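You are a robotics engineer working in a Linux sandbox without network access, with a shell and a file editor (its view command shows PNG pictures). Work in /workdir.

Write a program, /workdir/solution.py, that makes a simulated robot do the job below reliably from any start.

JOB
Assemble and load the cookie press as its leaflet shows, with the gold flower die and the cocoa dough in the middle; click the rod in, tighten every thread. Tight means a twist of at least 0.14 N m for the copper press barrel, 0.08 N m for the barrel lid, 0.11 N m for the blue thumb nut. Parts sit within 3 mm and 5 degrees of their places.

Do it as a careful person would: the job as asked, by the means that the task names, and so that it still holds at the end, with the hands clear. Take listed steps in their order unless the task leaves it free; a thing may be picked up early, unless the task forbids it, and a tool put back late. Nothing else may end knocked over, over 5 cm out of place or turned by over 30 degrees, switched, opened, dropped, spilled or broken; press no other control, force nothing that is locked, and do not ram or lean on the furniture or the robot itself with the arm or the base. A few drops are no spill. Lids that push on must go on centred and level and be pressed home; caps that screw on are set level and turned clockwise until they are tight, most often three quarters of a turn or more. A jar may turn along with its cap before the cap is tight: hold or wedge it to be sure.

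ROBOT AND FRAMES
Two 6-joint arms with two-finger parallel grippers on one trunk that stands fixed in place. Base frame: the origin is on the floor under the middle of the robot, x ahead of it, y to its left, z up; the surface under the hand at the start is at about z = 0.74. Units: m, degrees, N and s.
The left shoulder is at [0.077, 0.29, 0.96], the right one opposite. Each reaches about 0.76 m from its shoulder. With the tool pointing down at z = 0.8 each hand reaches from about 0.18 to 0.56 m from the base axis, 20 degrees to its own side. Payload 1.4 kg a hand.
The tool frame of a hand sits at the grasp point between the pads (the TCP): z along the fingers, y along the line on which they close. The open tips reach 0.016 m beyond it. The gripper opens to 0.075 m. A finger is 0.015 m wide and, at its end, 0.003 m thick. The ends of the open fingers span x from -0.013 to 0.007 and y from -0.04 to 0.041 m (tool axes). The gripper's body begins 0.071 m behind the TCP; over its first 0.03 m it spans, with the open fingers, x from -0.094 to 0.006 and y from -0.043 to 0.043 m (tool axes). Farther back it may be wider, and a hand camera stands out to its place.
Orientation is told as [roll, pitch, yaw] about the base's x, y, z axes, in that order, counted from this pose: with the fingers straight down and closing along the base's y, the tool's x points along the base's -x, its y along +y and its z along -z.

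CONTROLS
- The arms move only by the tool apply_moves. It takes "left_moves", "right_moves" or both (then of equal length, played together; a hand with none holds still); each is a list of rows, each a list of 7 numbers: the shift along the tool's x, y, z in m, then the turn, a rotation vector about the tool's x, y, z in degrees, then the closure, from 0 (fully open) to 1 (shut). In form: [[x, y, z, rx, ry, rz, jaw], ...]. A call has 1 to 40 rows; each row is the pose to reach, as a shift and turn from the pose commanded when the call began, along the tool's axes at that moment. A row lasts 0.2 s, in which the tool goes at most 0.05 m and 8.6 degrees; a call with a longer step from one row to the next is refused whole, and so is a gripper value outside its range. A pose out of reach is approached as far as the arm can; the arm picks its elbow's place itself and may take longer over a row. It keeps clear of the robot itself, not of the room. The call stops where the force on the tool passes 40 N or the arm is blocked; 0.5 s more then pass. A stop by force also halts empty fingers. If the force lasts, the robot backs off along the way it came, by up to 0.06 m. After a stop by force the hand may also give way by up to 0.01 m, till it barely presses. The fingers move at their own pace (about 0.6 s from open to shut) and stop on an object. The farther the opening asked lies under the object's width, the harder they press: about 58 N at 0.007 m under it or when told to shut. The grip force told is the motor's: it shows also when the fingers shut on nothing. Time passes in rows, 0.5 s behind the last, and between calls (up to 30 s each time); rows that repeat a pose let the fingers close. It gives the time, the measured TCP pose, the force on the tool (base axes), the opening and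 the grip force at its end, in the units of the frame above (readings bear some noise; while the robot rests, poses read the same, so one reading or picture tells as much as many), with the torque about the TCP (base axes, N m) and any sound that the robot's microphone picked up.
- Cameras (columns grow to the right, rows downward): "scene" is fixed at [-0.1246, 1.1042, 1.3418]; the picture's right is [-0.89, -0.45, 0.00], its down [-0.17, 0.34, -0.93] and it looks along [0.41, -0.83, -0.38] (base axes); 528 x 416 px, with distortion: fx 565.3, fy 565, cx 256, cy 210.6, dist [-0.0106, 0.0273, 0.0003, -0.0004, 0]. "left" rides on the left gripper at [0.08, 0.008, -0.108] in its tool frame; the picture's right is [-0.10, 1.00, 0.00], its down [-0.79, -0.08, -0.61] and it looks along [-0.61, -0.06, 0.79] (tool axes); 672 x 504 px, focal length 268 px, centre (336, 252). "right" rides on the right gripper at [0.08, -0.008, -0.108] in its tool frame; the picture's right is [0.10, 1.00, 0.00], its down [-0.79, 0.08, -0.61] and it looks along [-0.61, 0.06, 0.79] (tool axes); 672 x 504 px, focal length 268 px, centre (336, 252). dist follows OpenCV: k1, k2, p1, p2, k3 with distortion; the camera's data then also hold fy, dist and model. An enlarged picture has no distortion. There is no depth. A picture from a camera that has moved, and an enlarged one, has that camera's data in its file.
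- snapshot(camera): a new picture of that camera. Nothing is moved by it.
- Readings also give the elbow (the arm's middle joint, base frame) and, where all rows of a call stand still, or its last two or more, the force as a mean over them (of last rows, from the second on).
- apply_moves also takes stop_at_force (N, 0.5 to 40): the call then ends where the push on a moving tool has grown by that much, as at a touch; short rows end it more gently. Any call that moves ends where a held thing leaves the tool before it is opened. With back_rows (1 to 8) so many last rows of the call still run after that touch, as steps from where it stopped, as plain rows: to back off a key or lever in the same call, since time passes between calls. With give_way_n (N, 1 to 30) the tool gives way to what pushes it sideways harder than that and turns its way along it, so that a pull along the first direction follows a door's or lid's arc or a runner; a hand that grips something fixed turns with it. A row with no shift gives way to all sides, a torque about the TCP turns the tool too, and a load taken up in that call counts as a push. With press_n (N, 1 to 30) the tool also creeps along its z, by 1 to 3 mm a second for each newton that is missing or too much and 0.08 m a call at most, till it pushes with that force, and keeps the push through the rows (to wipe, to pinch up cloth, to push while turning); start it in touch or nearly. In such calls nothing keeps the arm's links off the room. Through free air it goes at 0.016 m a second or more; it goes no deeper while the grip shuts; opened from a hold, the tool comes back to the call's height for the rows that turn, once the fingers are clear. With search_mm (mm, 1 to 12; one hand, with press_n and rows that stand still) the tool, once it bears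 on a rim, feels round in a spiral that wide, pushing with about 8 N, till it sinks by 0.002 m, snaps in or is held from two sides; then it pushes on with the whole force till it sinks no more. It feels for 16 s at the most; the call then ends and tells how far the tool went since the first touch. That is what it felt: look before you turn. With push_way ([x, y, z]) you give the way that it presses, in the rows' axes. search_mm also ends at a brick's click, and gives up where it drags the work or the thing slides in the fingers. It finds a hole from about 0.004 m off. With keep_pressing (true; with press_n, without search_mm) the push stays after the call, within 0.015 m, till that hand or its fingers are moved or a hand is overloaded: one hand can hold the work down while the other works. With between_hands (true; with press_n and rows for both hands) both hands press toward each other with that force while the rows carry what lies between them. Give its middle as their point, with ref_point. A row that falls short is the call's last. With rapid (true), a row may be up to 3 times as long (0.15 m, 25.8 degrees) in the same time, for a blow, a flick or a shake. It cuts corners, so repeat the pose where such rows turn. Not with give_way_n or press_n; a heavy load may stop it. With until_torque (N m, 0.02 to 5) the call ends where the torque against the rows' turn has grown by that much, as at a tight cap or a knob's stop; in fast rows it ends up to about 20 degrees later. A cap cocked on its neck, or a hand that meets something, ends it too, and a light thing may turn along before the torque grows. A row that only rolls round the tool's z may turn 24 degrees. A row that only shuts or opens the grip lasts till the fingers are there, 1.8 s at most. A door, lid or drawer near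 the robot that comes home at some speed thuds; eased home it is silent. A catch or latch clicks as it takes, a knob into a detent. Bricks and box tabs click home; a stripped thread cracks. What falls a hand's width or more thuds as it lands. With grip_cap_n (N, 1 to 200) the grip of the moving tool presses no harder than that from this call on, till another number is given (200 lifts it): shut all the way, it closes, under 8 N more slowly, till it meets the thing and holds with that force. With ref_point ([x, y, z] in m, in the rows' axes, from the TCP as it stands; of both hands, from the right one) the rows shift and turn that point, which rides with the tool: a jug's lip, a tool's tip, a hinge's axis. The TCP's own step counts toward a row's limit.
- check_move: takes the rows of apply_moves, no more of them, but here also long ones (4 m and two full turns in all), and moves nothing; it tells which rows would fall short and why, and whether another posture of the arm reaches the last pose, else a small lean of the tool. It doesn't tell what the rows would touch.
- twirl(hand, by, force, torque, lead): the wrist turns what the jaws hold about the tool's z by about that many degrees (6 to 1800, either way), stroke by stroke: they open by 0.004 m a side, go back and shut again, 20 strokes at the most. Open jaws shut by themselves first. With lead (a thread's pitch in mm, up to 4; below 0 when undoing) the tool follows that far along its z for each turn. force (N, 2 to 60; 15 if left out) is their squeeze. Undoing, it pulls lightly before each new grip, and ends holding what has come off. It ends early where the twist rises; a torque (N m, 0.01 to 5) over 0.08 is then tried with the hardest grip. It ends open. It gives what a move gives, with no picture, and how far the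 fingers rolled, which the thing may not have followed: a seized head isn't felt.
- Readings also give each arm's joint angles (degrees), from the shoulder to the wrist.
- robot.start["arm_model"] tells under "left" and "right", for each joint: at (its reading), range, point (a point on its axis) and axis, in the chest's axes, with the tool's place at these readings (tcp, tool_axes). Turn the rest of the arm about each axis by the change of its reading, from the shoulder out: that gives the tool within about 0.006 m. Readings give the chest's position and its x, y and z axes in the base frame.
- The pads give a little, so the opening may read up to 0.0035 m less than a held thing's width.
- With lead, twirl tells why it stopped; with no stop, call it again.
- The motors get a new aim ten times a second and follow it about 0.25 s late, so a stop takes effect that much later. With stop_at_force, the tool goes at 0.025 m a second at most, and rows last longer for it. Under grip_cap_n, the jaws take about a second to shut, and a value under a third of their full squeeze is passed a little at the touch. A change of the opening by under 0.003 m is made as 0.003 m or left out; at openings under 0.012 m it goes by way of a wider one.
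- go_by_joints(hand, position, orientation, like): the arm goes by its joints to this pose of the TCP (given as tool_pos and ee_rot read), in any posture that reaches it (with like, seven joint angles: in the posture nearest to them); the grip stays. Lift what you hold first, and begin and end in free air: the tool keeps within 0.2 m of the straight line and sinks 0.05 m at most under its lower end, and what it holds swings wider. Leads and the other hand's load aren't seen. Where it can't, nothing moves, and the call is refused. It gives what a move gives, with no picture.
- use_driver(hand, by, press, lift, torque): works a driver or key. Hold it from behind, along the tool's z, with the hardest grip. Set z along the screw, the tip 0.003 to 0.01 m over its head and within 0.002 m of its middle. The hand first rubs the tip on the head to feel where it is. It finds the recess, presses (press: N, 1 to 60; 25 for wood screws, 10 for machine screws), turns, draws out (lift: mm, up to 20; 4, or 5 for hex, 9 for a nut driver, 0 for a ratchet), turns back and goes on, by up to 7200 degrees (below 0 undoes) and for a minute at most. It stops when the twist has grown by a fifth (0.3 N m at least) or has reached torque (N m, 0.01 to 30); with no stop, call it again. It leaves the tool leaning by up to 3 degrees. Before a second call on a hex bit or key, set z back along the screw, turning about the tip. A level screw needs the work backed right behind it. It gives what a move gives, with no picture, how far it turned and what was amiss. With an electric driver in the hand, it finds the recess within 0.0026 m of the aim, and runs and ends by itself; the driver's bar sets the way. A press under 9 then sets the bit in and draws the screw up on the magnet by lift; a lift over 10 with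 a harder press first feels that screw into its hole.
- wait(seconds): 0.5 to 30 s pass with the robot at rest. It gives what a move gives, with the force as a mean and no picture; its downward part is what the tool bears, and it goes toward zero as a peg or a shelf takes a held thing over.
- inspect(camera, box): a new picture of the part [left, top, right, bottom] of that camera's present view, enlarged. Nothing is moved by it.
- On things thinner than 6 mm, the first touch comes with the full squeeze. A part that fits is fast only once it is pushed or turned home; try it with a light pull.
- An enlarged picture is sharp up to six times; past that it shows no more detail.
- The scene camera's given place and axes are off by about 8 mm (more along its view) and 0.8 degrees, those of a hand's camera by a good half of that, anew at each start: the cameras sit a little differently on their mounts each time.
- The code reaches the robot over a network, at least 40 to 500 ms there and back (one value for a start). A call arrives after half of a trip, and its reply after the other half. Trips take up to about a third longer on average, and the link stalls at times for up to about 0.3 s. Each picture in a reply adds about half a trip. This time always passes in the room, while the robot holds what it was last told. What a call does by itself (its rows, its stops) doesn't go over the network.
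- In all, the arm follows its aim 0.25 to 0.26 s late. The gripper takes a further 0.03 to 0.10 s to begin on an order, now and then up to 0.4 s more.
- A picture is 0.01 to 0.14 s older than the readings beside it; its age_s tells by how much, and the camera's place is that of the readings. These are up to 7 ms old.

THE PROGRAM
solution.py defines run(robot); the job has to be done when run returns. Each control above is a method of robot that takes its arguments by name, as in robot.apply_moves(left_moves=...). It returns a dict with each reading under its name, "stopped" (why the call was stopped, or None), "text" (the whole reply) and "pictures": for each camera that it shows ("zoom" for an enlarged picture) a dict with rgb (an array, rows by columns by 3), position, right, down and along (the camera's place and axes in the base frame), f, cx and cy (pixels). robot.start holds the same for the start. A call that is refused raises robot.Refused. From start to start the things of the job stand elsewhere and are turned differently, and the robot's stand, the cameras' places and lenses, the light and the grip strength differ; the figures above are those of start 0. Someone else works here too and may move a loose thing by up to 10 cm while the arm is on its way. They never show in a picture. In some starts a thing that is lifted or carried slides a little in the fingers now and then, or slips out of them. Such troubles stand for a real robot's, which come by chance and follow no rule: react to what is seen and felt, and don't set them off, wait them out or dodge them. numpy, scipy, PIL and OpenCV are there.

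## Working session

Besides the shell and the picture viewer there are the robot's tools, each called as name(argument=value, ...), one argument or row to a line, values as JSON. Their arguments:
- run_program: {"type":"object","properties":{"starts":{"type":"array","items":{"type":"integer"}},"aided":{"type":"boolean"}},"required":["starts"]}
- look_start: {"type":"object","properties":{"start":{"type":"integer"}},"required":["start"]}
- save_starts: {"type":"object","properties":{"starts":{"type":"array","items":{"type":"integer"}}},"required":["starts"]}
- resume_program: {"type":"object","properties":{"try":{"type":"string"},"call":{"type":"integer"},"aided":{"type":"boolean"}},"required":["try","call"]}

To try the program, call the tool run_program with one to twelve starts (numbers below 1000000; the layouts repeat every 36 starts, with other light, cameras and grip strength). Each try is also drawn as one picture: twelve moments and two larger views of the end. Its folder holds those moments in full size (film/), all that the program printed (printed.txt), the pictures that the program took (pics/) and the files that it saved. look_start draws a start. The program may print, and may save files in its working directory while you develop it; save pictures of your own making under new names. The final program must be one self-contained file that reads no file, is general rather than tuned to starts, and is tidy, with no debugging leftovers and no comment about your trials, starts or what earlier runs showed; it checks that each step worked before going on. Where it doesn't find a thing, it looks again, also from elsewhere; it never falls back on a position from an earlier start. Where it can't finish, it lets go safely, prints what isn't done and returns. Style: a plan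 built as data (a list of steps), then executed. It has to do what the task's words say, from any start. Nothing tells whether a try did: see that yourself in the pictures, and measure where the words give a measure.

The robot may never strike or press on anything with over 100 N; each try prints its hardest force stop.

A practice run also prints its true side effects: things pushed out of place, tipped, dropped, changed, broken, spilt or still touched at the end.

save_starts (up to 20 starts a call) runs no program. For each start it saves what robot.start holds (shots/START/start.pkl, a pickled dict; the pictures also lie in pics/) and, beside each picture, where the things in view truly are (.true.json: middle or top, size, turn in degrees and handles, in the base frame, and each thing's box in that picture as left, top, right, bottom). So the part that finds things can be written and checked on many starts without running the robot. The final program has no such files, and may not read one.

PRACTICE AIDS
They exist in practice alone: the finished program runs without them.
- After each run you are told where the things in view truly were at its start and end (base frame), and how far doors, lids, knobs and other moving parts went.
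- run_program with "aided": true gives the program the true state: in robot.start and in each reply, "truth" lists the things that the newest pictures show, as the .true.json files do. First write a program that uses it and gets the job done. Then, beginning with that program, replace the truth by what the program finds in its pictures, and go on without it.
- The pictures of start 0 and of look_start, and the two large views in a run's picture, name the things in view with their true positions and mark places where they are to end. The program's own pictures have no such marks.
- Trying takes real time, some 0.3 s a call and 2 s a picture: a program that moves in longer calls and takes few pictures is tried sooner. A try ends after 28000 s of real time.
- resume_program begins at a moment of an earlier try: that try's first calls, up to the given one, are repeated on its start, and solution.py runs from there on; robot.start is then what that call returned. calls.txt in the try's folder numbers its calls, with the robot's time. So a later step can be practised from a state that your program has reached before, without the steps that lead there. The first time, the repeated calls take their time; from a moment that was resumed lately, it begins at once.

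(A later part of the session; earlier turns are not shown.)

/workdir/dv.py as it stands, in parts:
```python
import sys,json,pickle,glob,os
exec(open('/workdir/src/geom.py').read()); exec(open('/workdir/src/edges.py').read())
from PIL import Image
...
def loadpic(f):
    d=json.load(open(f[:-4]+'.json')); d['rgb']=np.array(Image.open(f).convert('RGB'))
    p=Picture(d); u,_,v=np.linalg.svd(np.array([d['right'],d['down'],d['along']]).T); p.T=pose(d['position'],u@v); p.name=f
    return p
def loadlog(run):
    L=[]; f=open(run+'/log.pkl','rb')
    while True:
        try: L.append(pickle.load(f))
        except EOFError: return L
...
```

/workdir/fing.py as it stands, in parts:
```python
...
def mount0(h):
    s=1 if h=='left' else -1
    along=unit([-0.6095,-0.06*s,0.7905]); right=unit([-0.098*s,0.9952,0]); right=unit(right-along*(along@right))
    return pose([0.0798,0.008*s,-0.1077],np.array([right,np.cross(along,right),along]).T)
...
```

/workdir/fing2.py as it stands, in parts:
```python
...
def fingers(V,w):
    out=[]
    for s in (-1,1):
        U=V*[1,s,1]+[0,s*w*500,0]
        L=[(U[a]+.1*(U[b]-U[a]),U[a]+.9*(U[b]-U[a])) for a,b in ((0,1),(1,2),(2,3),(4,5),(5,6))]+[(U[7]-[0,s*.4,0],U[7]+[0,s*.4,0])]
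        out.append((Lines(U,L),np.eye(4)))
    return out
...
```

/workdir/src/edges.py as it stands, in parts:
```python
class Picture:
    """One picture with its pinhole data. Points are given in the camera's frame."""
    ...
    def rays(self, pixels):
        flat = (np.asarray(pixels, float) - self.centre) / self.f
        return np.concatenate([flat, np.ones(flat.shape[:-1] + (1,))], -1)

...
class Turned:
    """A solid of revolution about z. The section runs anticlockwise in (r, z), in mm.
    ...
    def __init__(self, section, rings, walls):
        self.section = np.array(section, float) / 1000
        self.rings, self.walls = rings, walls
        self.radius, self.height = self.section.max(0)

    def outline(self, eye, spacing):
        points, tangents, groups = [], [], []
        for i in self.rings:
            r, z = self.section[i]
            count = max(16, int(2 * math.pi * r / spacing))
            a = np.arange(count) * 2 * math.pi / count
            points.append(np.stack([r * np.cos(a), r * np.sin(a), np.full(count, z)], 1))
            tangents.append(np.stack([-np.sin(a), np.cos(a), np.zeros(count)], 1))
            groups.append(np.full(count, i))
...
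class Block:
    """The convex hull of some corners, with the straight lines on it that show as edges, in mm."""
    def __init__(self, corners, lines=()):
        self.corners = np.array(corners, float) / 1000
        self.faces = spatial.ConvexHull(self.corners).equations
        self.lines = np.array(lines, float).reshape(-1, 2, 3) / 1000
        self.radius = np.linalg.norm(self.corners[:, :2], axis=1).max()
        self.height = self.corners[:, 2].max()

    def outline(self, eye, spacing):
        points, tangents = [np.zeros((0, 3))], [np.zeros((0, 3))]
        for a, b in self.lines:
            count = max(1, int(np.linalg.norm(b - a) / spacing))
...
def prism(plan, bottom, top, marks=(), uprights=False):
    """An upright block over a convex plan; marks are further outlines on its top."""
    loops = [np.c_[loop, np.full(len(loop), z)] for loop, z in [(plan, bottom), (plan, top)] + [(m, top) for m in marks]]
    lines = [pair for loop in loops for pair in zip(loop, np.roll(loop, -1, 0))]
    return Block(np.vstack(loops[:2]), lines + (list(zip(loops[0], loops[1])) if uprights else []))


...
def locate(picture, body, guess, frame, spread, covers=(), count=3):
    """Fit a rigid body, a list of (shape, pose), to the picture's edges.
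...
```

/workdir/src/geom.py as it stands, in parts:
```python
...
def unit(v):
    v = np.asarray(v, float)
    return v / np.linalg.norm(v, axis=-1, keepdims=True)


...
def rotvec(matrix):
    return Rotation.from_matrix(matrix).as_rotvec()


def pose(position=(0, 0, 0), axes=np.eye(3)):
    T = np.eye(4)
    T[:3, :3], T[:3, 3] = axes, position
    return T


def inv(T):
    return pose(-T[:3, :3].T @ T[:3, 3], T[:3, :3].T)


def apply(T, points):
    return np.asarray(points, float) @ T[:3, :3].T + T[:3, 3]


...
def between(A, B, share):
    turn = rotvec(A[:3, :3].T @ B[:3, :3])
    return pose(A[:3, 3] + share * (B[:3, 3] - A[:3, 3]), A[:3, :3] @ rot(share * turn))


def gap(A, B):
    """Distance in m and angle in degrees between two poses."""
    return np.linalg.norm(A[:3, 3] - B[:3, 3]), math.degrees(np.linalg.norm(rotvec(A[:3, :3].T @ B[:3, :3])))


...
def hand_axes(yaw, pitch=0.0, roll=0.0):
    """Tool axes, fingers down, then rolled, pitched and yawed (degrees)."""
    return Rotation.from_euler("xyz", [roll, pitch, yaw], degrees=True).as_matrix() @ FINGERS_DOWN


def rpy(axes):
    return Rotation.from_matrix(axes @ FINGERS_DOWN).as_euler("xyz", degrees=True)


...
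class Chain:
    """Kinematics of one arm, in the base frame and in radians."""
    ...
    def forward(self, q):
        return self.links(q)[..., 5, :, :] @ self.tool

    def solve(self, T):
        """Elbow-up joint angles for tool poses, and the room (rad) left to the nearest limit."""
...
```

```bash
cd /workdir && ls runs runs/006_start0 runs/006_start0/pics | head -80; cat exp/e4.py
```

```text
runs:
003_start0
004_start0
005_start0
005_start36
006_start0
007_start0
008_start0
009_start0
010_start0

runs/006_start0:
calls.txt
film
film.png
log.pkl
pics
printed.txt
solution.py

runs/006_start0/pics:
000_left.json
000_left.png
000_right.json
000_right.png
000_scene.json
000_scene.png
004_left.json
004_left.png
005_zoom.json
005_zoom.png
009_left.json
009_left.png
010_zoom.json
010_zoom.png
013_left.json
013_left.png
014_zoom.json
014_zoom.png
019_left.json
019_left.png
020_zoom.json
020_zoom.png
024_left.json
024_left.png
025_zoom.json
025_zoom.png
028_left.json
028_left.png
029_zoom.json
029_zoom.png
034_left.json
034_left.png
035_zoom.json
035_zoom.png
039_left.json
039_left.png
040_zoom.json
040_zoom.png
043_left.json
043_left.png
044_zoom.json
044_zoom.png
049_left.json
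049_left.png
050_zoom.json
050_zoom.png
054_left.json
054_left.png
055_zoom.json
055_zoom.png
060_left.json
060_left.png
061_zoom.json
061_zoom.png
065_left.json
065_left.png
066_zoom.json
066_zoom.png
069_left.json
def row(A,B,jaw):
    D=inv(A)@B; return list(D[:3,3])+list(np.degrees(rotvec(D[:3,:3])))+[jaw]
def run(robot):
    robot = Logged(robot); C = chains(robot)
    np.set_printoptions(precision=2)
    goto(robot, 'right', pose([0.25, -0.42, 0.96], hand_axes(0)))
    h='left'; c=C[h]
    T=pose([0.36,0.12,0.9],hand_axes(-30)); goto(robot,h,T); cmd=T
    def show(tag,r,goal):
        M=tool_of(r,h); print('%.1f'%r['t'],tag,'err',(M[:3,3]-goal[:3,3])*1000,'q',np.degrees(c.solve(M)[0]-c.solve(goal)[0]),r['left_ft_force'],r['stopped'] or '')
        return M
    def go(tag,poses,jaw=0,goal=None,**kw):
        nonlocal cmd
        r=robot.apply_moves(left_moves=[row(cmd,B,jaw) for B in poses],**kw); cmd=poses[-1]
        return show(tag,r,cmd if goal is None else goal)
    show('wait',robot.wait(seconds=1),T)
    go('hold1',[T]); go('hold5',[T]*5); go('hold20',[T]*20); go('jaw',[T],0.3); go('jaw',[T],0.0); go('hold5',[T]*5)
    def line(A,B,n): return [between(A,B,(k+1)/n) for k in range(n)]
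    for k in range(3):
        A=shifted(T,[0.03,0.02,0.02]); go('away',line(cmd,A,2)); go('back slow',line(cmd,T,15)); go('hold',[T]*3)
    for amp in (0.2,1):
      for k in range(2):
        go('away',line(cmd,A,2)); go('back',line(cmd,T,2))
        go('tiny wiggle %g'%amp,[shifted(T,[0,0,0.001*amp*(-1)**k]) for k in range(20)]+[T])
    q=c.solve(T)[0]; d=np.radians([.35,1,1,.6,.6,.55])
    for k in range(4):
        go('away',line(cmd,A,2)); go('back',line(cmd,T,2))
        go('dither',[c.forward(q+d*a*(-1)**(i//2)) for i,a in enumerate(np.linspace(1.3,0.5,20))]+[T])
    for k in range(2):
        go('away',line(cmd,A,2)); M=go('back',line(cmd,T,2))
        for i in range(6): M=go('fb',[T@inv(M)@cmd],goal=T)
```

```bash
cd /workdir && cat mont.py; ls runs/006_start0/pics/*zoom.png | wc -l; python3 mont.py a 6 0.45 runs/006_start0/pics/*zoom.png; ls v
```

```text
import sys
from PIL import Image
def mont(files,out,cols=2,scale=1.0):
    ims=[Image.open(f).convert('RGB') for f in files]
    if scale!=1: ims=[i.resize((int(i.width*scale),int(i.height*scale)),Image.LANCZOS) for i in ims]
    w=max(i.width for i in ims);h=max(i.height for i in ims)
    rows=(len(ims)+cols-1)//cols
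    M=Image.new('RGB',(w*cols,h*rows))
    for k,i in enumerate(ims): M.paste(i,((k%cols)*w,(k//cols)*h))
    M.save(out)
if __name__=='__main__':
    mont(sys.argv[4:],sys.argv[1],int(sys.argv[2]),float(sys.argv[3]))
25
C.pkl
a.png
b.png
c.pngTraceback (most recent call last):
    format = EXTENSION[ext]
             ~~~~~~~~~^^^^^
KeyError: ''

The above exception was the direct cause of the following exception:

Traceback (most recent call last):
  File "/workdir/mont.py", line 12, in <module>
    mont(sys.argv[4:],sys.argv[1],int(sys.argv[2]),float(sys.argv[3]))
    ~~~~^^^^^^^^^^^^^^^^^^^^^^^^^^^^^^^^^^^^^^^^^^^^^^^^^^^^^^^^^^^^^^
  File "/workdir/mont.py", line 10, in mont
    M.save(out)
    ~~~~~~^^^^^
ValueError: unknown file extension: 
```

```bash
cd /workdir && python3 mont.py v/a.png 5 0.5 runs/006_start0/pics/*zoom.png; ls runs/006_start0/pics/*zoom.png | xargs -n1 basename | tr '\n' ' '
```

```text
005_zoom.png 010_zoom.png 014_zoom.png 020_zoom.png 025_zoom.png 029_zoom.png 035_zoom.png 040_zoom.png 044_zoom.png 050_zoom.png 055_zoom.png 061_zoom.png 066_zoom.png 070_zoom.png 076_zoom.png 081_zoom.png 085_zoom.png 091_zoom.png 096_zoom.png 100_zoom.png 106_zoom.png 110_zoom.png 115_zoom.png 121_zoom.png 125_zoom.png 
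```

View /workdir/v/a.png

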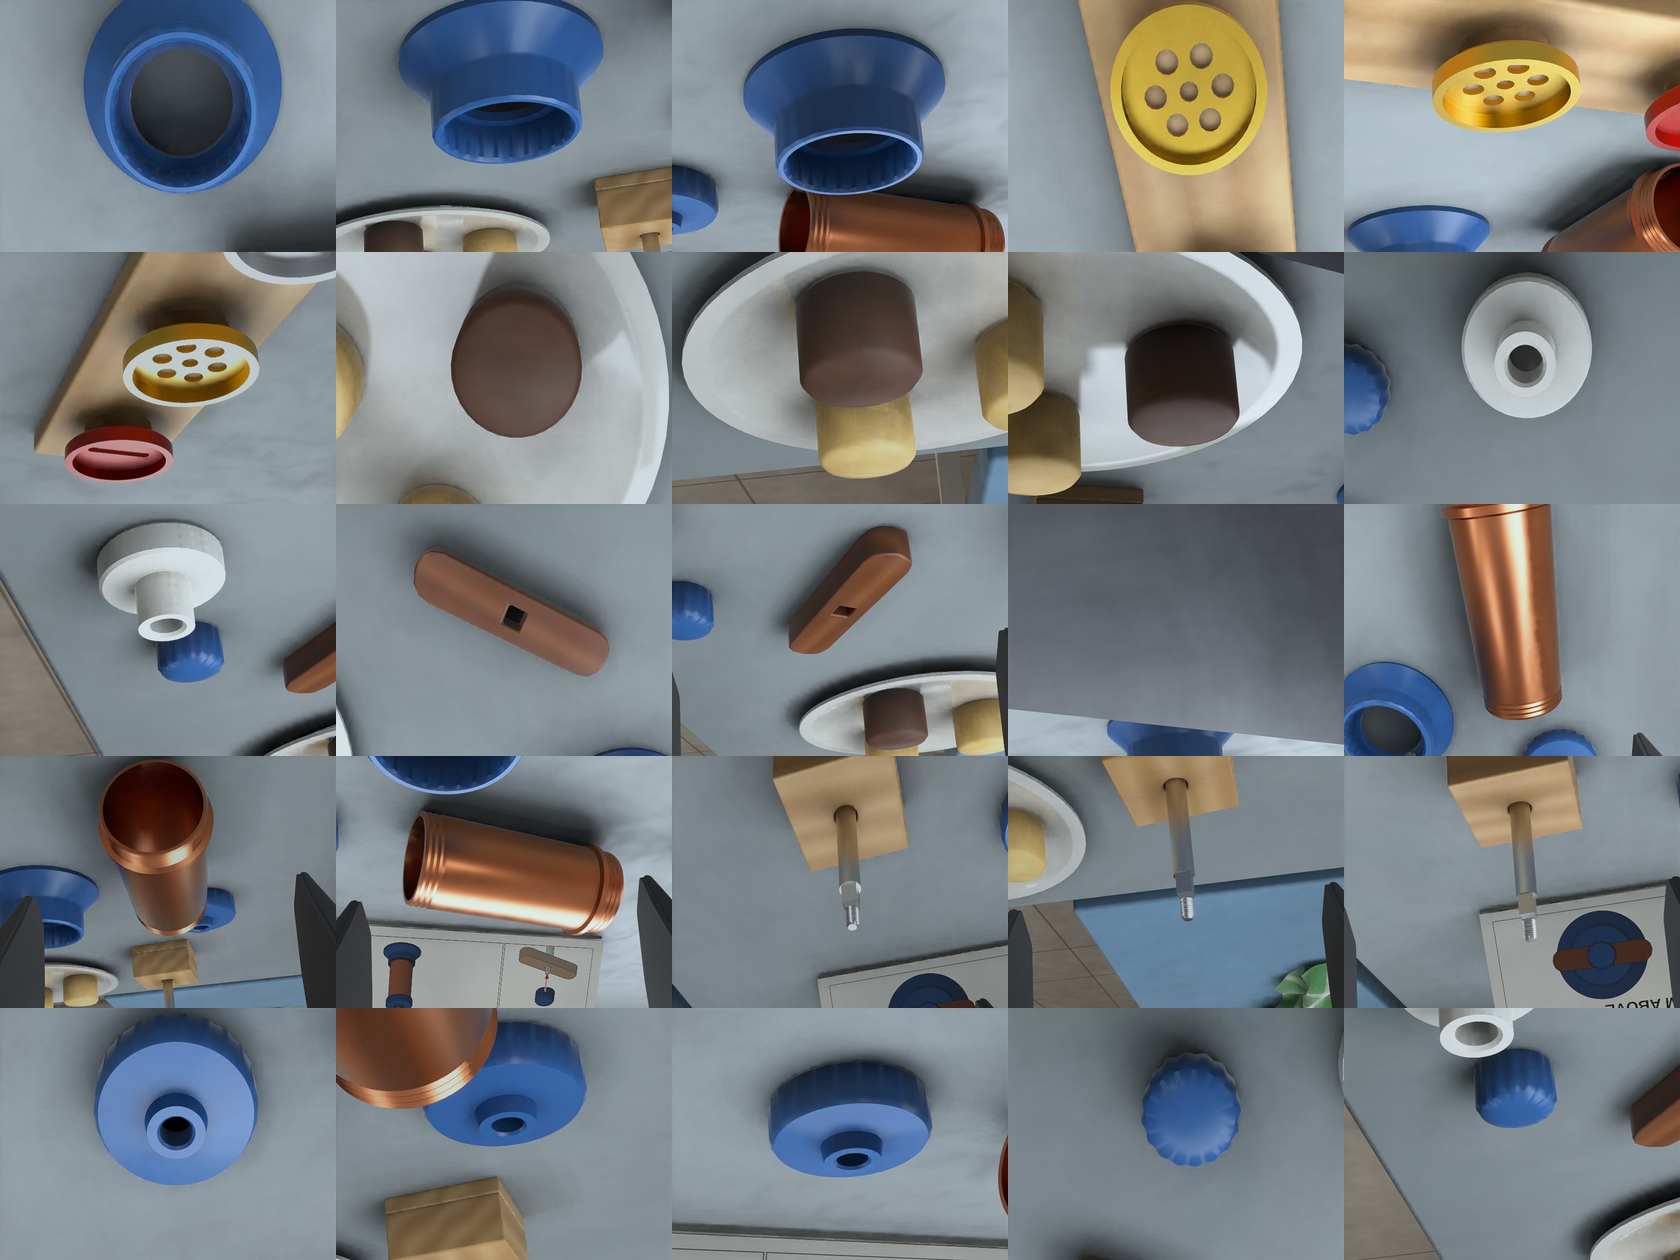

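```bash
cd /workdir && cat > t6.py <<'E'
from dv import *
L=loadlog('runs/006_start0')
for l in L[1:8]:
    print(l[0],l[1],list(l[3].keys()) if l[1]!='note' else '')
print(L[4][3]['pictures'],L[5][3]['pictures'],L[5][3]['text'])
print(L[0][3]['arm_model']['left'])
print(L[0][3].keys())
E
python3 t6.py; head -20 runs/006_start0/calls.txt; python3 mont.py v/a.png 3 0.8 shots/{0,3,5,9,14,20}/pics/000_scene.png
```

```text
1 go_by_joints ['stopped', 'text', 't', 'left_tool_pos', 'left_ee_rot', 'left_ft_force', 'left_torque', 'left_width', 'left_grasp_force', 'left_joint angles', 'left_elbow', 'right_tool_pos', 'right_ee_rot', 'right_ft_force', 'right_torque', 'right_width', 'right_grasp_force', 'right_joint angles', 'right_elbow', 'chest position', 'chest axes', 'pictures']
2 go_by_joints ['stopped', 'text', 't', 'left_tool_pos', 'left_ee_rot', 'left_ft_force', 'left_torque', 'left_width', 'left_grasp_force', 'left_joint angles', 'left_elbow', 'right_tool_pos', 'right_ee_rot', 'right_ft_force', 'right_torque', 'right_width', 'right_grasp_force', 'right_joint angles', 'right_elbow', 'chest position', 'chest axes', 'pictures']
3 wait ['stopped', 'text', 't', 'left_tool_pos', 'left_ee_rot', 'left_ft_force', 'left_mean force', 'left_torque', 'left_width', 'left_grasp_force', 'left_joint angles', 'left_elbow', 'right_tool_pos', 'right_ee_rot', 'right_ft_force', 'right_mean force', 'right_torque', 'right_width', 'right_grasp_force', 'right_joint angles', 'right_elbow', 'chest position', 'chest axes', 'pictures']
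4 snapshot ['stopped', 'text', 'taken', 'pictures']
5 inspect ['stopped', 'text', '4.20 times; it has an f, cx and cy of its own', 'pictures']
6 go_by_joints ['stopped', 'text', 't', 'left_tool_pos', 'left_ee_rot', 'left_ft_force', 'left_torque', 'left_width', 'left_grasp_force', 'left_joint angles', 'left_elbow', 'right_tool_pos', 'right_ee_rot', 'right_ft_force', 'right_torque', 'right_width', 'right_grasp_force', 'right_joint angles', 'right_elbow', 'chest position', 'chest axes', 'pictures']
7 wait ['stopped', 'text', 't', 'left_tool_pos', 'left_ee_rot', 'left_ft_force', 'left_mean force', 'left_torque', 'left_width', 'left_grasp_force', 'left_joint angles', 'left_elbow', 'right_tool_pos', 'right_ee_rot', 'right_ft_force', 'right_mean force', 'right_torque', 'right_width', 'right_grasp_force', 'right_joint angles', 'right_elbow', 'chest position', 'chest axes', 'pictures']
{'left': {'position': array([0.37, 0.14, 0.99]), 'right': array([ 0.09 ,  0.996, -0.004]), 'down': array([ 0.79 , -0.069,  0.609]), 'along': array([ 0.606, -0.058, -0.793]), 'f': 267.6, 'cx': 336.0, 'cy': 252.0, 'age_s': 0.028}} {'zoom': {'position': array([0.37, 0.14, 0.99]), 'right': array([ 0.09 ,  0.996, -0.004]), 'down': array([ 0.79 , -0.069,  0.609]), 'along': array([ 0.606, -0.058, -0.793]), 'f': 1123.9, 'cx': 342.3, 'cy': 718.2, 'age_s': 0.049}} 4.20 times; it has an f, cx and cy of its own
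{'at': [29.94, 13.41, 0.0, 92.02, 74.39, 89.53, 29.66], 'range': [[-148.0, 173.0], [-88.0, 118.0], [0.0, 0.0], [2.0, 175.0], [-88.0, 88.0], [2.0, 178.0], [-118.0, 118.0]], 'point': [[0.06, 0.3, -0.0409], [0.0773, 0.29, 0.0], [0.0773, 0.29, 0.0], [0.1304, 0.2594, 0.2568], [0.3489, 0.1336, 0.2494], [0.3833, 0.1138, 0.1756], [0.349, 0.1332, 0.1401]], 'axis': [[0.0, 0.0, -1.0], [0.4991, 0.8665, 0.0], [0.0, 0.0, 0.0], [0.4991, 0.8665, 0.0], [0.4991, 0.8665, 0.0], [0.8665, -0.4991, 0.0031], [0.0014, 0.0086, 1.0]], 'slides': [False, False, False, False, False, False, False], 'tcp': [0.3048, 0.1323, 0.0092], 'tool_axes': [[-1.0, 0.0049, 0.0014], [0.0049, 1.0, -0.0086], [-0.0014, -0.0086, -1.0]]}
dict_keys(['stopped', 'text', 't', 'left_tool_pos', 'left_ee_rot', 'left_ft_force', 'left_torque', 'left_width', 'left_grasp_force', 'left_joint angles', 'left_elbow', 'right_tool_pos', 'right_ee_rot', 'right_ft_force', 'right_torque', 'right_width', 'right_grasp_force', 'right_joint angles', 'right_elbow', 'chest position', 'chest axes', 'pictures', 'arm_model'])
1 1.5 s go_by_joints
2 2.8 s go_by_joints
3 3.9 s wait
4 4.1 s snapshot
5 4.3 s inspect
6 5.9 s go_by_joints
7 7.1 s wait
8 7.2 s snapshot
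9 7.4 s inspect
10 9.4 s go_by_joints
11 10.6 s wait
12 10.7 s snapshot
13 10.9 s inspect
14 12.2 s go_by_joints
15 13.4 s go_by_joints
16 14.6 s wait
17 14.7 s snapshot
18 14.9 s inspect
19 16.4 s go_by_joints
20 17.6 s wait
```

View /workdir/v/a.png

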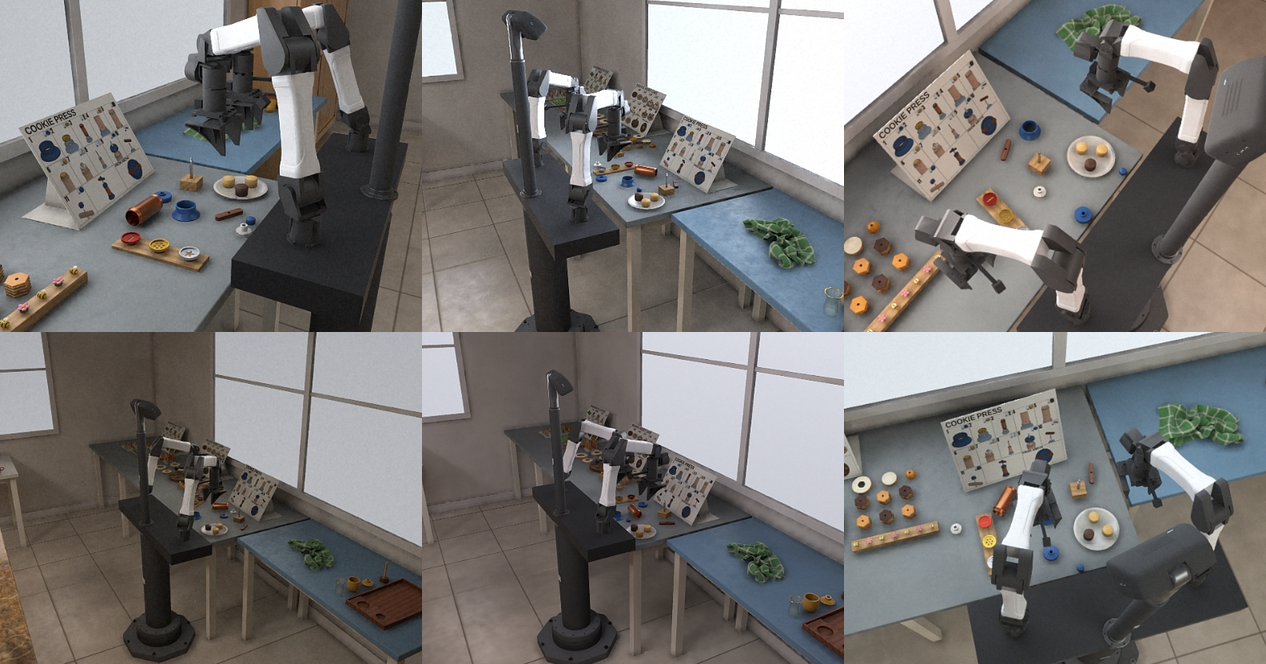

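```bash
cd /workdir && cat > t6.py <<'E'
from dv import *
for s,U in ((0,[(290,318),(410,135),(452,372)]),(14,[((967-844)/.8,(603-332)/.8),((1213-844)/.8,(528-332)/.8)]),(5,[((1106-844)/.8,0/.8+ 180/.8),((1175-844)/.8,118/.8)])):
    p=loadpic(f'shots/{s}/pics/000_scene.png')
    for u in U:
        r=p.T[:3,:3]@p.rays(u); print(s,[p.T[:3,3]+r*(z-p.T[2,3])/r[2] for z in (0.893,0.87)])
d=pickle.load(open('shots/0/start.pkl','rb'))
for s in range(0,36,3):
    d=pickle.load(open(f'shots/{s}/start.pkl','rb')); print(d['chest position'],d['left_tool_pos'],d['left_ee_rot'],d['right_tool_pos'],d['right_ee_rot'])
E
python3 t6.py; python3 mont.py v/a.png 3 0.8 runs/006_start0/pics/{076,081,085,096,061,070}_zoom.png
```

```text
0 [array([0.139, 0.467, 0.893]), array([0.153, 0.434, 0.87 ])]
0 [array([ 0.212, -0.634,  0.893]), array([ 0.229, -0.723,  0.87 ])]
0 [array([-0.086,  0.488,  0.893]), array([-0.085,  0.456,  0.87 ])]
14 [array([-0.373, -0.785,  0.893]), array([-0.364, -0.754,  0.87 ])]
14 [array([ 0.829, -0.757,  0.893]), array([ 0.866, -0.726,  0.87 ])]
5 [array([ 0.222, -0.051,  0.893]), array([ 0.227, -0.062,  0.87 ])]
5 [array([ 0.17 , -0.376,  0.893]), array([ 0.173, -0.394,  0.87 ])]
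[-0.0, -0.0002, 0.9601] [0.3047, 0.1321, 0.9692] [-0.5, 0.1, -0.3] [0.321, -0.0904, 0.9692] [0.5, -0.2, 0.1]
[0.0001, 0.0, 0.96] [0.2591, 0.467, 0.9668] [0.5, 0.3, 0.1] [0.2506, -0.1058, 1.0174] [0.5, 0.1, 0.3]
[0.0001, 0.0001, 0.9602] [0.3049, 0.14, 0.9706] [-0.7, -0.8, -0.1] [0.2865, -0.1702, 0.9906] [0.7, -0.2, 0.2]
[-0.0, 0.0002, 0.96] [0.3386, 0.2018, 0.9694] [-0.6, -0.1, -0.1] [0.3174, -0.1014, 0.9692] [0.5, -0.1, 0.1]
[0.0001, -0.0, 0.96] [0.2869, 0.1701, 0.9944] [-0.6, -0.1, -0.2] [0.32, -0.0898, 0.9693] [0.5, 0.1, 0.3]
[-0.0, 0.0001, 0.96] [0.2903, 0.4173, 0.9678] [0.6, 0.4, 0.1] [0.3251, -0.2231, 0.9692] [0.5, -0.3, 0.0]
[0.0, 0.0, 0.96] [0.3036, 0.136, 1.0116] [-0.6, -0.1, -0.3] [0.3186, -0.1029, 0.9694] [0.0, -0.6, 0.3]
[0.0, 0.0001, 0.9601] [0.2945, 0.1564, 0.9686] [-0.5, 0.0, 0.0] [0.2627, -0.4608, 1.0099] [-0.7, -0.1, -0.1]
[0.0, -0.0001, 0.96] [0.3483, 0.2504, 0.9688] [-0.5, -0.3, -0.2] [0.2666, -0.0593, 0.9685] [-0.2, -0.3, 0.4]
[0.0002, -0.0001, 0.96] [0.2784, 0.1837, 1.0146] [-0.5, -0.1, 0.0] [0.3105, -0.1205, 0.9696] [0.7, -0.1, 0.1]
[-0.0002, 0.0001, 0.9599] [0.3031, 0.1428, 1.0147] [0.2, -0.4, -0.2] [0.2646, -0.0706, 0.9693] [0.0, -0.5, 0.2]
[-0.0001, 0.0001, 0.96] [0.3318, 0.2152, 0.9689] [0.3, -0.3, -0.1] [0.3096, -0.1273, 0.9959] [-0.1, -0.6, 0.3]
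```

View /workdir/v/a.png

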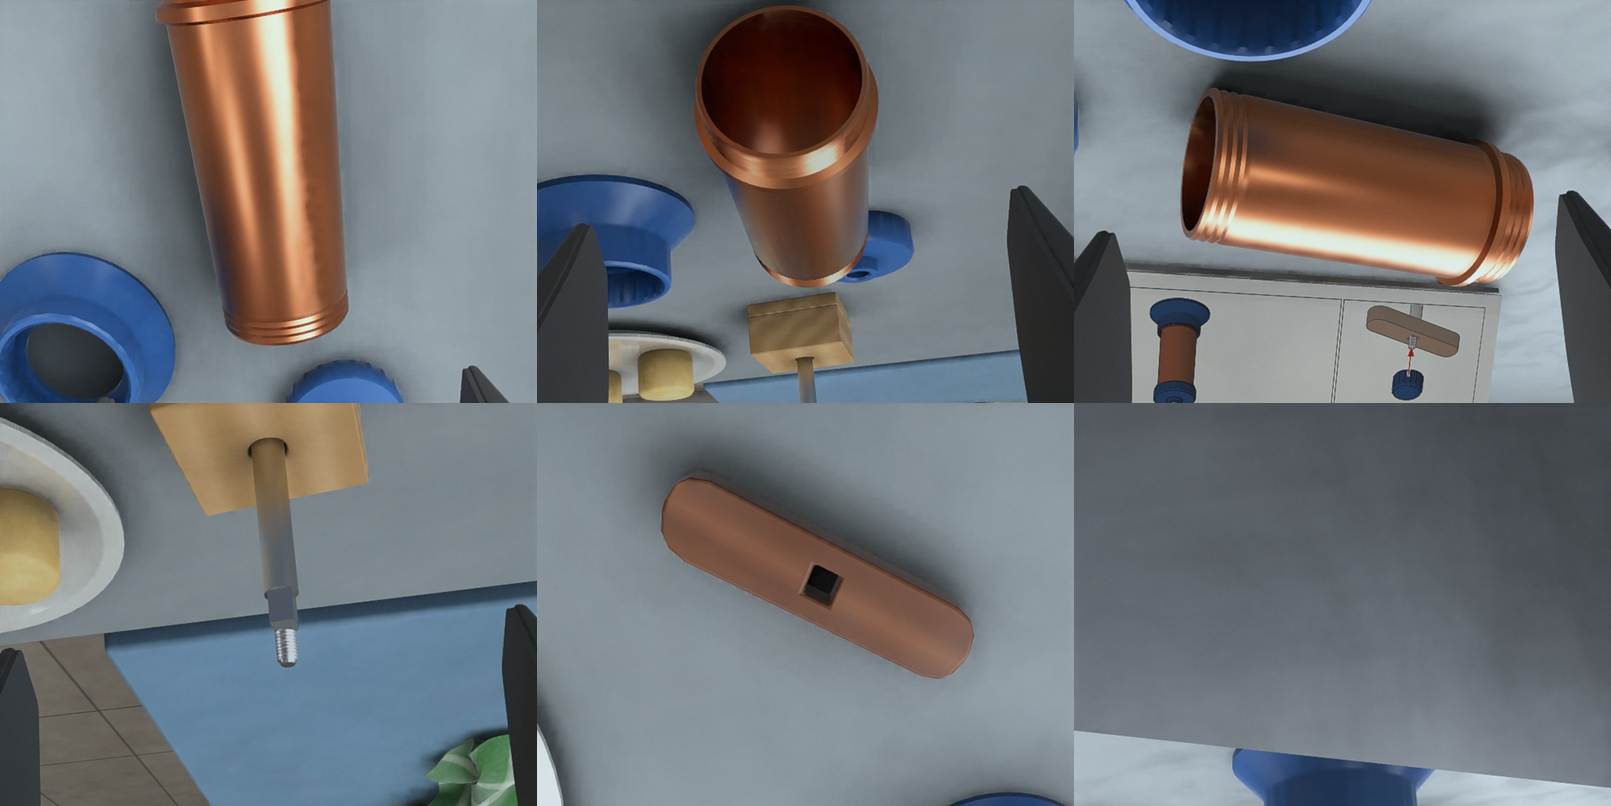

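```bash
cd /workdir && python3 - <<'E'
import re
s=open('src/edges.py').read()
s=s.replace('''        self.radius, self.height = self.section.max(0)
''','''        self.radius, self.height = self.section.max(0)
        hull = spatial.ConvexHull(np.vstack([self.section, self.section * [-1, 1]]))
        self.faces = hull.equations[hull.equations[:, 0] > -1e-9]
        self.corners = np.array([(r * math.cos(a), r * math.sin(a), z) for r, z in hull.points[hull.vertices] if r > 0
                                 for a in np.arange(10) * math.pi / 5])

    def distance(self, points):
        flat = np.stack([np.hypot(points[..., 0], points[..., 1]), points[..., 2]], -1)
        return (flat @ self.faces[:, :2].T + self.faces[:, 2]).max(-1)
''')
s=s.replace('''        self.faces = spatial.ConvexHull(self.corners).equations
''','''        self.faces = np.unique(spatial.ConvexHull(self.corners).equations.round(9), axis=0)
''')
s=s.replace('''        self.height = self.corners[:, 2].max()
''','''        self.height = self.corners[:, 2].max()

    def distance(self, points):
        return (points @ self.faces[:, :3].T + self.faces[:, 3]).max(-1)
''')
open('src/edges.py','w').write(s)
E
cat > src/shapes.py <<'E'


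def rounded(length, width, radius):
    a = np.radians([0, 30, 60, 90])
    corner = np.array([length, width]) / 2 - radius + radius * np.stack([np.cos(a), np.sin(a)], 1)
    half = np.vstack([corner, corner[::-1] * [-1, 1]])
    return np.vstack([half, -half])


def rectangle(length, width):
    return np.array([(1, 1), (-1, 1), (-1, -1), (1, -1)]) * [length / 2, width / 2]


FOOT = Turned([(39, 0), (40, 0), (40, 3), (28.5, 15.6), (28.5, 32), (27.5, 33), (25.7, 33), (24.5, 31.5), (24.5, 17),
               (20, 17), (20, 13), (25, 13)], [1, 2, 5, 6, 9, 10], [2, 3])
DIE = Turned([(0, 0), (22.5, 0), (23.5, 1), (23.5, 6.8), (20.3, 6.8), (20.3, 1.9), (0, 1.9)], [2, 3, 4, 5], [2])
BARREL = Turned([(22, 0), (23.3, 0), (24, 1), (24, 11.3), (26.5, 11.3), (26.5, 14.3), (24, 14.3), (24, 111), (23.3, 112),
                 (22, 112)], [0, 1, 4, 5, 8, 9], [2, 4, 6])
DOUGH = Turned([(0, 0), (18, 0), (19.5, 1.6), (19.5, 25.2), (18.3, 28.6), (10, 29.7), (0, 30)], [2, 3, 4], [2])
PISTON = Turned([(0, 0), (19.5, 0), (20.5, 1.4), (20.5, 10), (19.5, 11), (9, 11), (9, 26), (6.35, 26), (5.3, 25), (5.3, 11),
                 (0, 11)], [2, 3, 4, 6, 7, 8], [2, 5])
SHAFT = Turned([(0, 0), (4, 0), (5, 1), (5, 72), (0, 72)], [2, 3], [2])
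SQUARE = prism(rectangle(7.5, 7.5), 72, 84, uprights=True)
STUD = Turned([(0, 84), (3, 84), (3, 93), (2, 94), (0, 94)], [2, 3], [1])
LID = Turned([(25, 0), (28.2, 0), (28.2, 14), (26.9, 15.4), (10, 15.4), (10, 22.4), (6.5, 22.4), (5.6, 21.4), (5.6, 12),
              (25, 12)], [1, 3, 4, 5, 6, 7], [1, 4])
HANDLE = prism(rounded(88, 20, 8), 0, 12, [rectangle(9, 9)])
NUT = Turned([(0, 0), (12.7, 0), (12.7, 12.6), (11, 15.4), (6, 16.7), (0, 17)], [1, 2, 3], [1])
PLATE = Turned([(0, 0), (62, 0), (83, 8), (83, 11), (76, 11), (60, 3.7), (0, 3.7)], [3, 4], [])
ROD_HOLDER = prism(rectangle(56, 56), 0, 32, uprights=True)
DIE_HOLDER = prism(rectangle(60, 236), 0, 12, uprights=True)
SHELF = prism(rectangle(300, 920), 820, 895)
E
cat > src/arm.py <<'E'


TABLE = 0.74
FINGER = np.array([(6.5, 0, 15.7), (-4.6, 0, 15.8), (-16.9, 0, 2.2), (-34.6, 0, -24.9), (6.45, 2.5, 15.25), (7.6, 6.6, -13.2),
                   (9.3, 20, -49.7), (6.1, 1.7, 15.8), (7, 0, -50), (-50, 0, -50), (-4.6, 2.5, 15.3), (-45, 18, -50)])
FINGER_BALLS = np.array([(5, 1.5, 14.5, 1.5), (-3, 1.5, 14.5, 1.5), (4.5, 2, 7, 2.5), (-9, 2, 7, 2), (4, 2.5, -2, 3),
                         (-17, 2, -2, 2.5), (4, 3.5, -15, 4), (-12, 3.5, -15, 4), (-27, 3, -15, 4), (1, 7, -32, 7),
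                         (-22, 7, -32, 7), (-44, 5, -32, 6), (-3, 11, -52, 11), (-35, 11, -52, 11), (-62, 8, -48, 9),
                         (-92, 8, -58, 9)]) / 1000
HAND_BALLS = np.array([(x, y, -86, 15) for x in (-9, -44, -79) for y in (-28, 0, 28)]
                      + [(-44, 0, -122, 32), (-44, 0, -160, 34), (15, 0, -118, 14), (50, 0, -122, 14),
                         (88, 0, -121, 26)]) / 1000
FRICTION = np.radians([0.27, 0.8, 0.45, 0.25, 0.2, 0.27])
FULL_GRIP = 200


class Trouble(Exception):
    """A step did not go as it should."""


class Lines(Block):
    """Edges that hide nothing."""

    def hides(self, points, eye):
        return np.zeros(len(points), bool)


class Arm:
    """One arm with its camera. Joint angles q and poses are true ones: the readings plus the offsets found."""

    def __init__(self, robot, side):
        start = robot.start
        self.robot, self.side = robot, side
        self.sign = 1 if side == "left" else -1
        self.chain = Chain(start["arm_model"][side], pose(start["chest position"], np.array(start["chest axes"]).T))
        self.base = self.chain.points[0] * [1, 1, 0]
        self.offsets = np.zeros(6)
        self.note(start)
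        self.told_mount = inv(self.chain.forward(self.reading)) @ camera_pose(start["pictures"][side])
        self.mount = self.told_mount
        self.aim, self.adrift = self.reading, False
        self.friction, self.sag, self.way = FRICTION.copy(), np.zeros(6), np.zeros(6)
        self.jaw, self.held = 0.0, None
        self.fingers = [Block(FINGER * [1, s, 1]) for s in (-1, 1)]

    def note(self, reply):
        told = {key[len(self.side) + 1:]: value for key, value in reply.items() if key.startswith(self.side + "_")}
        self.reading = self.chain.solve(pose(told["tool_pos"], hand_axes(*told["ee_rot"][::-1])))[0]
        self.width, self.squeeze = told["width"], told["grasp_force"]
        self.force, self.torque = np.array(told.get("mean force", told["ft_force"])), np.array(told["torque"])
        self.stopped, self.text = reply["stopped"], reply["text"]

    @property
    def q(self):
        return self.reading + self.offsets

    @property
    def tool(self):
        return self.chain.forward(self.q)

    def finger_solids(self):
        tool = self.tool
        return [(finger, tool @ pose([0, s * self.width / 2, 0])) for finger, s in zip(self.fingers, (-1, 1))]

    def balls(self, q, width=None):
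        """Centres [..., n, 3] and radii of balls that cover the hand, wrist and arm."""
        links = self.chain.links(q)
        tool = links[..., 5, :, :] @ self.chain.tool
        half = np.array([0, (self.width if width is None else width) / 2, 0, 0])
        hand = np.vstack([FINGER_BALLS + half, (FINGER_BALLS + half) * [1, -1, 1, 1], HAND_BALLS])
        centres = [np.einsum("...ij,nj->...ni", tool[..., :3, :3], hand[:, :3]) + tool[..., None, :3, 3]]
        p = self.chain.points
        on_links = [(1, p[1:2] + np.outer([0.5, 0.75, 1], p[2] - p[1])), (2, p[2:3] + np.outer([0.25, 0.5, 0.75, 1], p[3] - p[2])),
                    (3, np.array([p[4] + 0.02 * unit(p[4] - self.chain.wrist)]))]
        for link, points in on_links:
            T = links[..., link, :, :]
            centres.append(np.einsum("...ij,nj->...ni", T[..., :3, :3], points) + T[..., None, :3, 3])
        return np.concatenate(centres, -2), np.r_[hand[:, 3], np.full(8, 0.042)]

    def send(self, aims, **options):
        """Play commanded joint angles as rows."""
        for first in range(0, len(aims), 40):
            part = aims[first:first + 40]
            steps = inv(self.chain.forward(self.aim)) @ self.chain.forward(part)
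            rows = np.c_[steps[:, :3, 3], np.degrees(rotvec(steps[:, :3, :3])), np.full(len(part), self.jaw)]
            self.note(self.robot.apply_moves(**{self.side + "_moves": rows.tolist()}, **options))
            self.aim = part[-1]
            if self.stopped or "press_n" in options or "give_way_n" in options:
                self.lose_aim()
                break

    def lose_aim(self):
        self.aim, self.adrift, self.way = self.reading + self.sag, True, np.zeros(6)

    def regain_aim(self):
        if self.adrift:
            T = self.chain.forward(self.reading)
            self.note(self.robot.go_by_joints(hand=self.side, position=T[:3, 3].tolist(), orientation=rpy(T[:3, :3]).tolist()))
            self.aim, self.adrift, self.sag, self.way = self.chain.solve(T)[0], False, np.zeros(6), np.zeros(6)

    def follow(self, path, speed, steady=False, **options):
        """Move along joint angles at a speed in m a row, leading each joint by its friction."""
        path = np.vstack([self.q, path])
        tools = self.chain.forward(path)
        shift = np.linalg.norm(np.diff(tools[:, :3, 3], axis=0), axis=1)
        turn = np.linalg.norm(rotvec(np.swapaxes(tools[:-1, :3, :3], 1, 2) @ tools[1:, :3, :3]), axis=1)
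        turn = np.maximum(turn, np.abs(np.diff(path, axis=0)).max(1))
        rows = np.r_[0, np.cumsum(np.maximum(shift / speed, turn / min(0.1, 5 * speed)) + 1e-9)]
        count = int(rows[-1] * (1 if steady else 1.5)) + (1 if steady else 2)
        share = np.arange(count + 1) / count
        share = share if steady else share ** 2 * (3 - 2 * share)
        goals = np.stack([np.interp(share * rows[-1], rows, joint) for joint in path.T], 1)
        aims, mark, way = [], goals[0], self.way
        lead = self.aim - self.reading
        for goal in goals[1:]:
            moves = np.abs(goal - mark) > 5e-4
            way = np.where(moves, np.sign(goal - mark), way)
            mark = np.where(moves, goal, mark)
            lead = np.where(moves, self.sag + self.friction * way, lead)
            aims.append(goal - self.offsets + lead)
        before, self.way = self.reading, way
        self.send(np.array(aims), **options)
        if not self.stopped and not options:
            moved = np.abs(mark - goals[0]) > 5e-4
            slid = np.abs(self.reading - before) > 5e-4
            surprise = np.clip(self.aim - self.reading - self.sag - self.friction * way, -0.02, 0.02) * moved
            surprise = np.where(slid, surprise, np.abs(goals[-1] - goals[0]).clip(0, 0.004) * way * moved)
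            self.sag = self.sag + (0.7 if self.adrift else 0.35) * surprise
            self.friction = np.clip(self.friction + 0.15 * surprise * way, 0.3 * FRICTION, 2.5 * FRICTION)

    def line(self, goal, start=None):
        """Joint angles along the straight way to a pose."""
        start = self.tool if start is None else start
        shift, turn = gap(start, goal)
        count = int(max(shift / 0.004, turn / 2)) + 1
        path, room = self.chain.solve(np.array([between(start, goal, (k + 1) / count) for k in range(count)]))
        if room[-1] < -0.02:
            raise Trouble(f"the {self.side} arm cannot reach there")
        return path

    def slide(self, goal, within=None, point=(0, 0, 0), speed=0.008):
        """Go straight to a pose; with within, correct until a point of the tool is that near."""
        for _ in range(6):
            self.follow(self.line(goal), speed)
            self.expect_free()
            if within is None or np.linalg.norm(apply(self.tool, point) - apply(goal, point)) < within:
                break

    def expect_free(self):
        if self.stopped:
            raise Trouble(f"the {self.side} arm was stopped: {self.stopped}")

    def set_jaw(self, opening, force=None):
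        """Open to a width, or shut (opening 0) with a force."""
        self.jaw = float(np.clip(1 - opening / 0.0751, 0, 1))
        options = {} if force is None else {"grip_cap_n": force}
        self.note(self.robot.apply_moves(**{self.side + "_moves": [[0, 0, 0, 0, 0, 0, self.jaw]] * 2}, **options))

    def picture(self, points=None):
        """A new picture, enlarged round the points if any are given; T is the camera's pose."""
        box = None
        if points is not None:
            seen = apply(inv(self.tool @ self.mount), points)
            pixels = 267.6 * seen[:, :2] / np.maximum(seen[:, 2:], 0.02) + [336, 252]
            low, high = np.clip(pixels.min(0), 0, [672, 504]), np.clip(pixels.max(0), 0, [672, 504])
            size = np.array([4, 3]) * int(np.clip(np.max((high - low) / [4, 3]) + 1, 28, 168))
            corner = np.clip((low + high - size) / 2, 0, [672, 504] - size).astype(int)
            box = [*corner.tolist(), *(corner + size).tolist()] if size[0] < 600 else None
        if box:
            data = self.robot.inspect(camera=self.side, box=box)["pictures"]["zoom"]
        else:
            data = self.robot.snapshot(camera=self.side)["pictures"][self.side]
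        return self.adopt(data)

    def adopt(self, data):
        self.reading = self.chain.solve(camera_pose(data) @ inv(self.told_mount))[0]
        picture = Picture(data)
        picture.arm, picture.reading, picture.T = self, self.reading, self.tool @ self.mount
        picture.fingers = [(shape, inv(picture.T) @ T) for shape, T in self.finger_solids()]
        return picture

    def find_mount(self, picture):
        """Place the camera on the hand by the edges of the open fingers."""
        body = []
        for s in (-1, 1):
            v = FINGER * [1, s, 1] + [0, s * self.width * 500, 0]
            lines = [(0.9 * v[a] + 0.1 * v[b], 0.1 * v[a] + 0.9 * v[b]) for a, b in ((0, 1), (1, 2), (2, 3), (4, 5), (5, 6))]
            body.append((Lines(v, lines + [(v[7] - [0, 0.4, 0], v[7] + [0, 0.4, 0])]), np.eye(4)))
        guess = inv(self.told_mount)
        fit = locate(picture, body, guess, pose(axes=guess[:3, :3]), [0.005] * 3 + [0.008] * 3)
        if fit is None or fit.support < 0.5:
            return False
        self.mount = inv(fit.T)
        return True


def camera_pose(data):
    u, _, v = np.linalg.svd(np.array([data["right"], data["down"], data["along"]]).T)
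    return pose(data["position"], u @ v)
E
python3 - <<'E'
import sys; sys.path.insert(0,'/workdir')
import os; os.chdir('/workdir')
from dv import *
exec(open('src/shapes.py').read()); exec(open('src/arm.py').read())
from fing import mount0
class R: pass
for s in (0,1,2,3):
    r=R(); r.start=pickle.load(open(f'shots/{s}/start.pkl','rb'))
    for h in ('left','right'):
        a=Arm(r,h); print(a.told_mount[:3,3]*1000,np.degrees(rotvec(a.told_mount[:3,:3]@mount0(h)[:3,:3].T)),end=' ')
        print(a.find_mount(a.adopt(r.start['pictures'][h])),(a.mount[:3,3]-a.told_mount[:3,3])*1000)
np.set_printoptions(precision=6); print(r.start['pictures']['left']['position'],r.start['pictures']['left']['right'])
E
```

```text
[  79.436    8.048 -107.436] [ 0.021 -0.116 -0.012] True [-6.132 -1.362  2.116]
[  80.44    -8.218 -107.857] [-0.023 -0.052  0.028] True [ 2.602 -0.797  1.278]
[  79.952    7.902 -107.345] [ 0.018 -0.052 -0.044] True [-7.566 -4.538  8.512]
[  78.759   -7.658 -107.824] [0.078 0.011 0.   ] True [ 2.883 -2.77  -1.39 ]
[  80.217    8.001 -107.326] [-0.046  0.051  0.058] True [-2.841  1.507  4.247]
[  79.041   -6.904 -108.031] [0.002 0.114 0.12 ] True [-4.409  1.151  3.088]
[  79.953    7.978 -107.617] [ 0.075 -0.073  0.009] True [-0.521  0.675 -1.811]
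[  80.341   -8.942 -107.542] [ 0.025 -0.043  0.08 ] True [-5.911 -1.161 -1.152]
[0.1797 0.4739 1.0749] [0.0964 0.9953 0.007 ]
```

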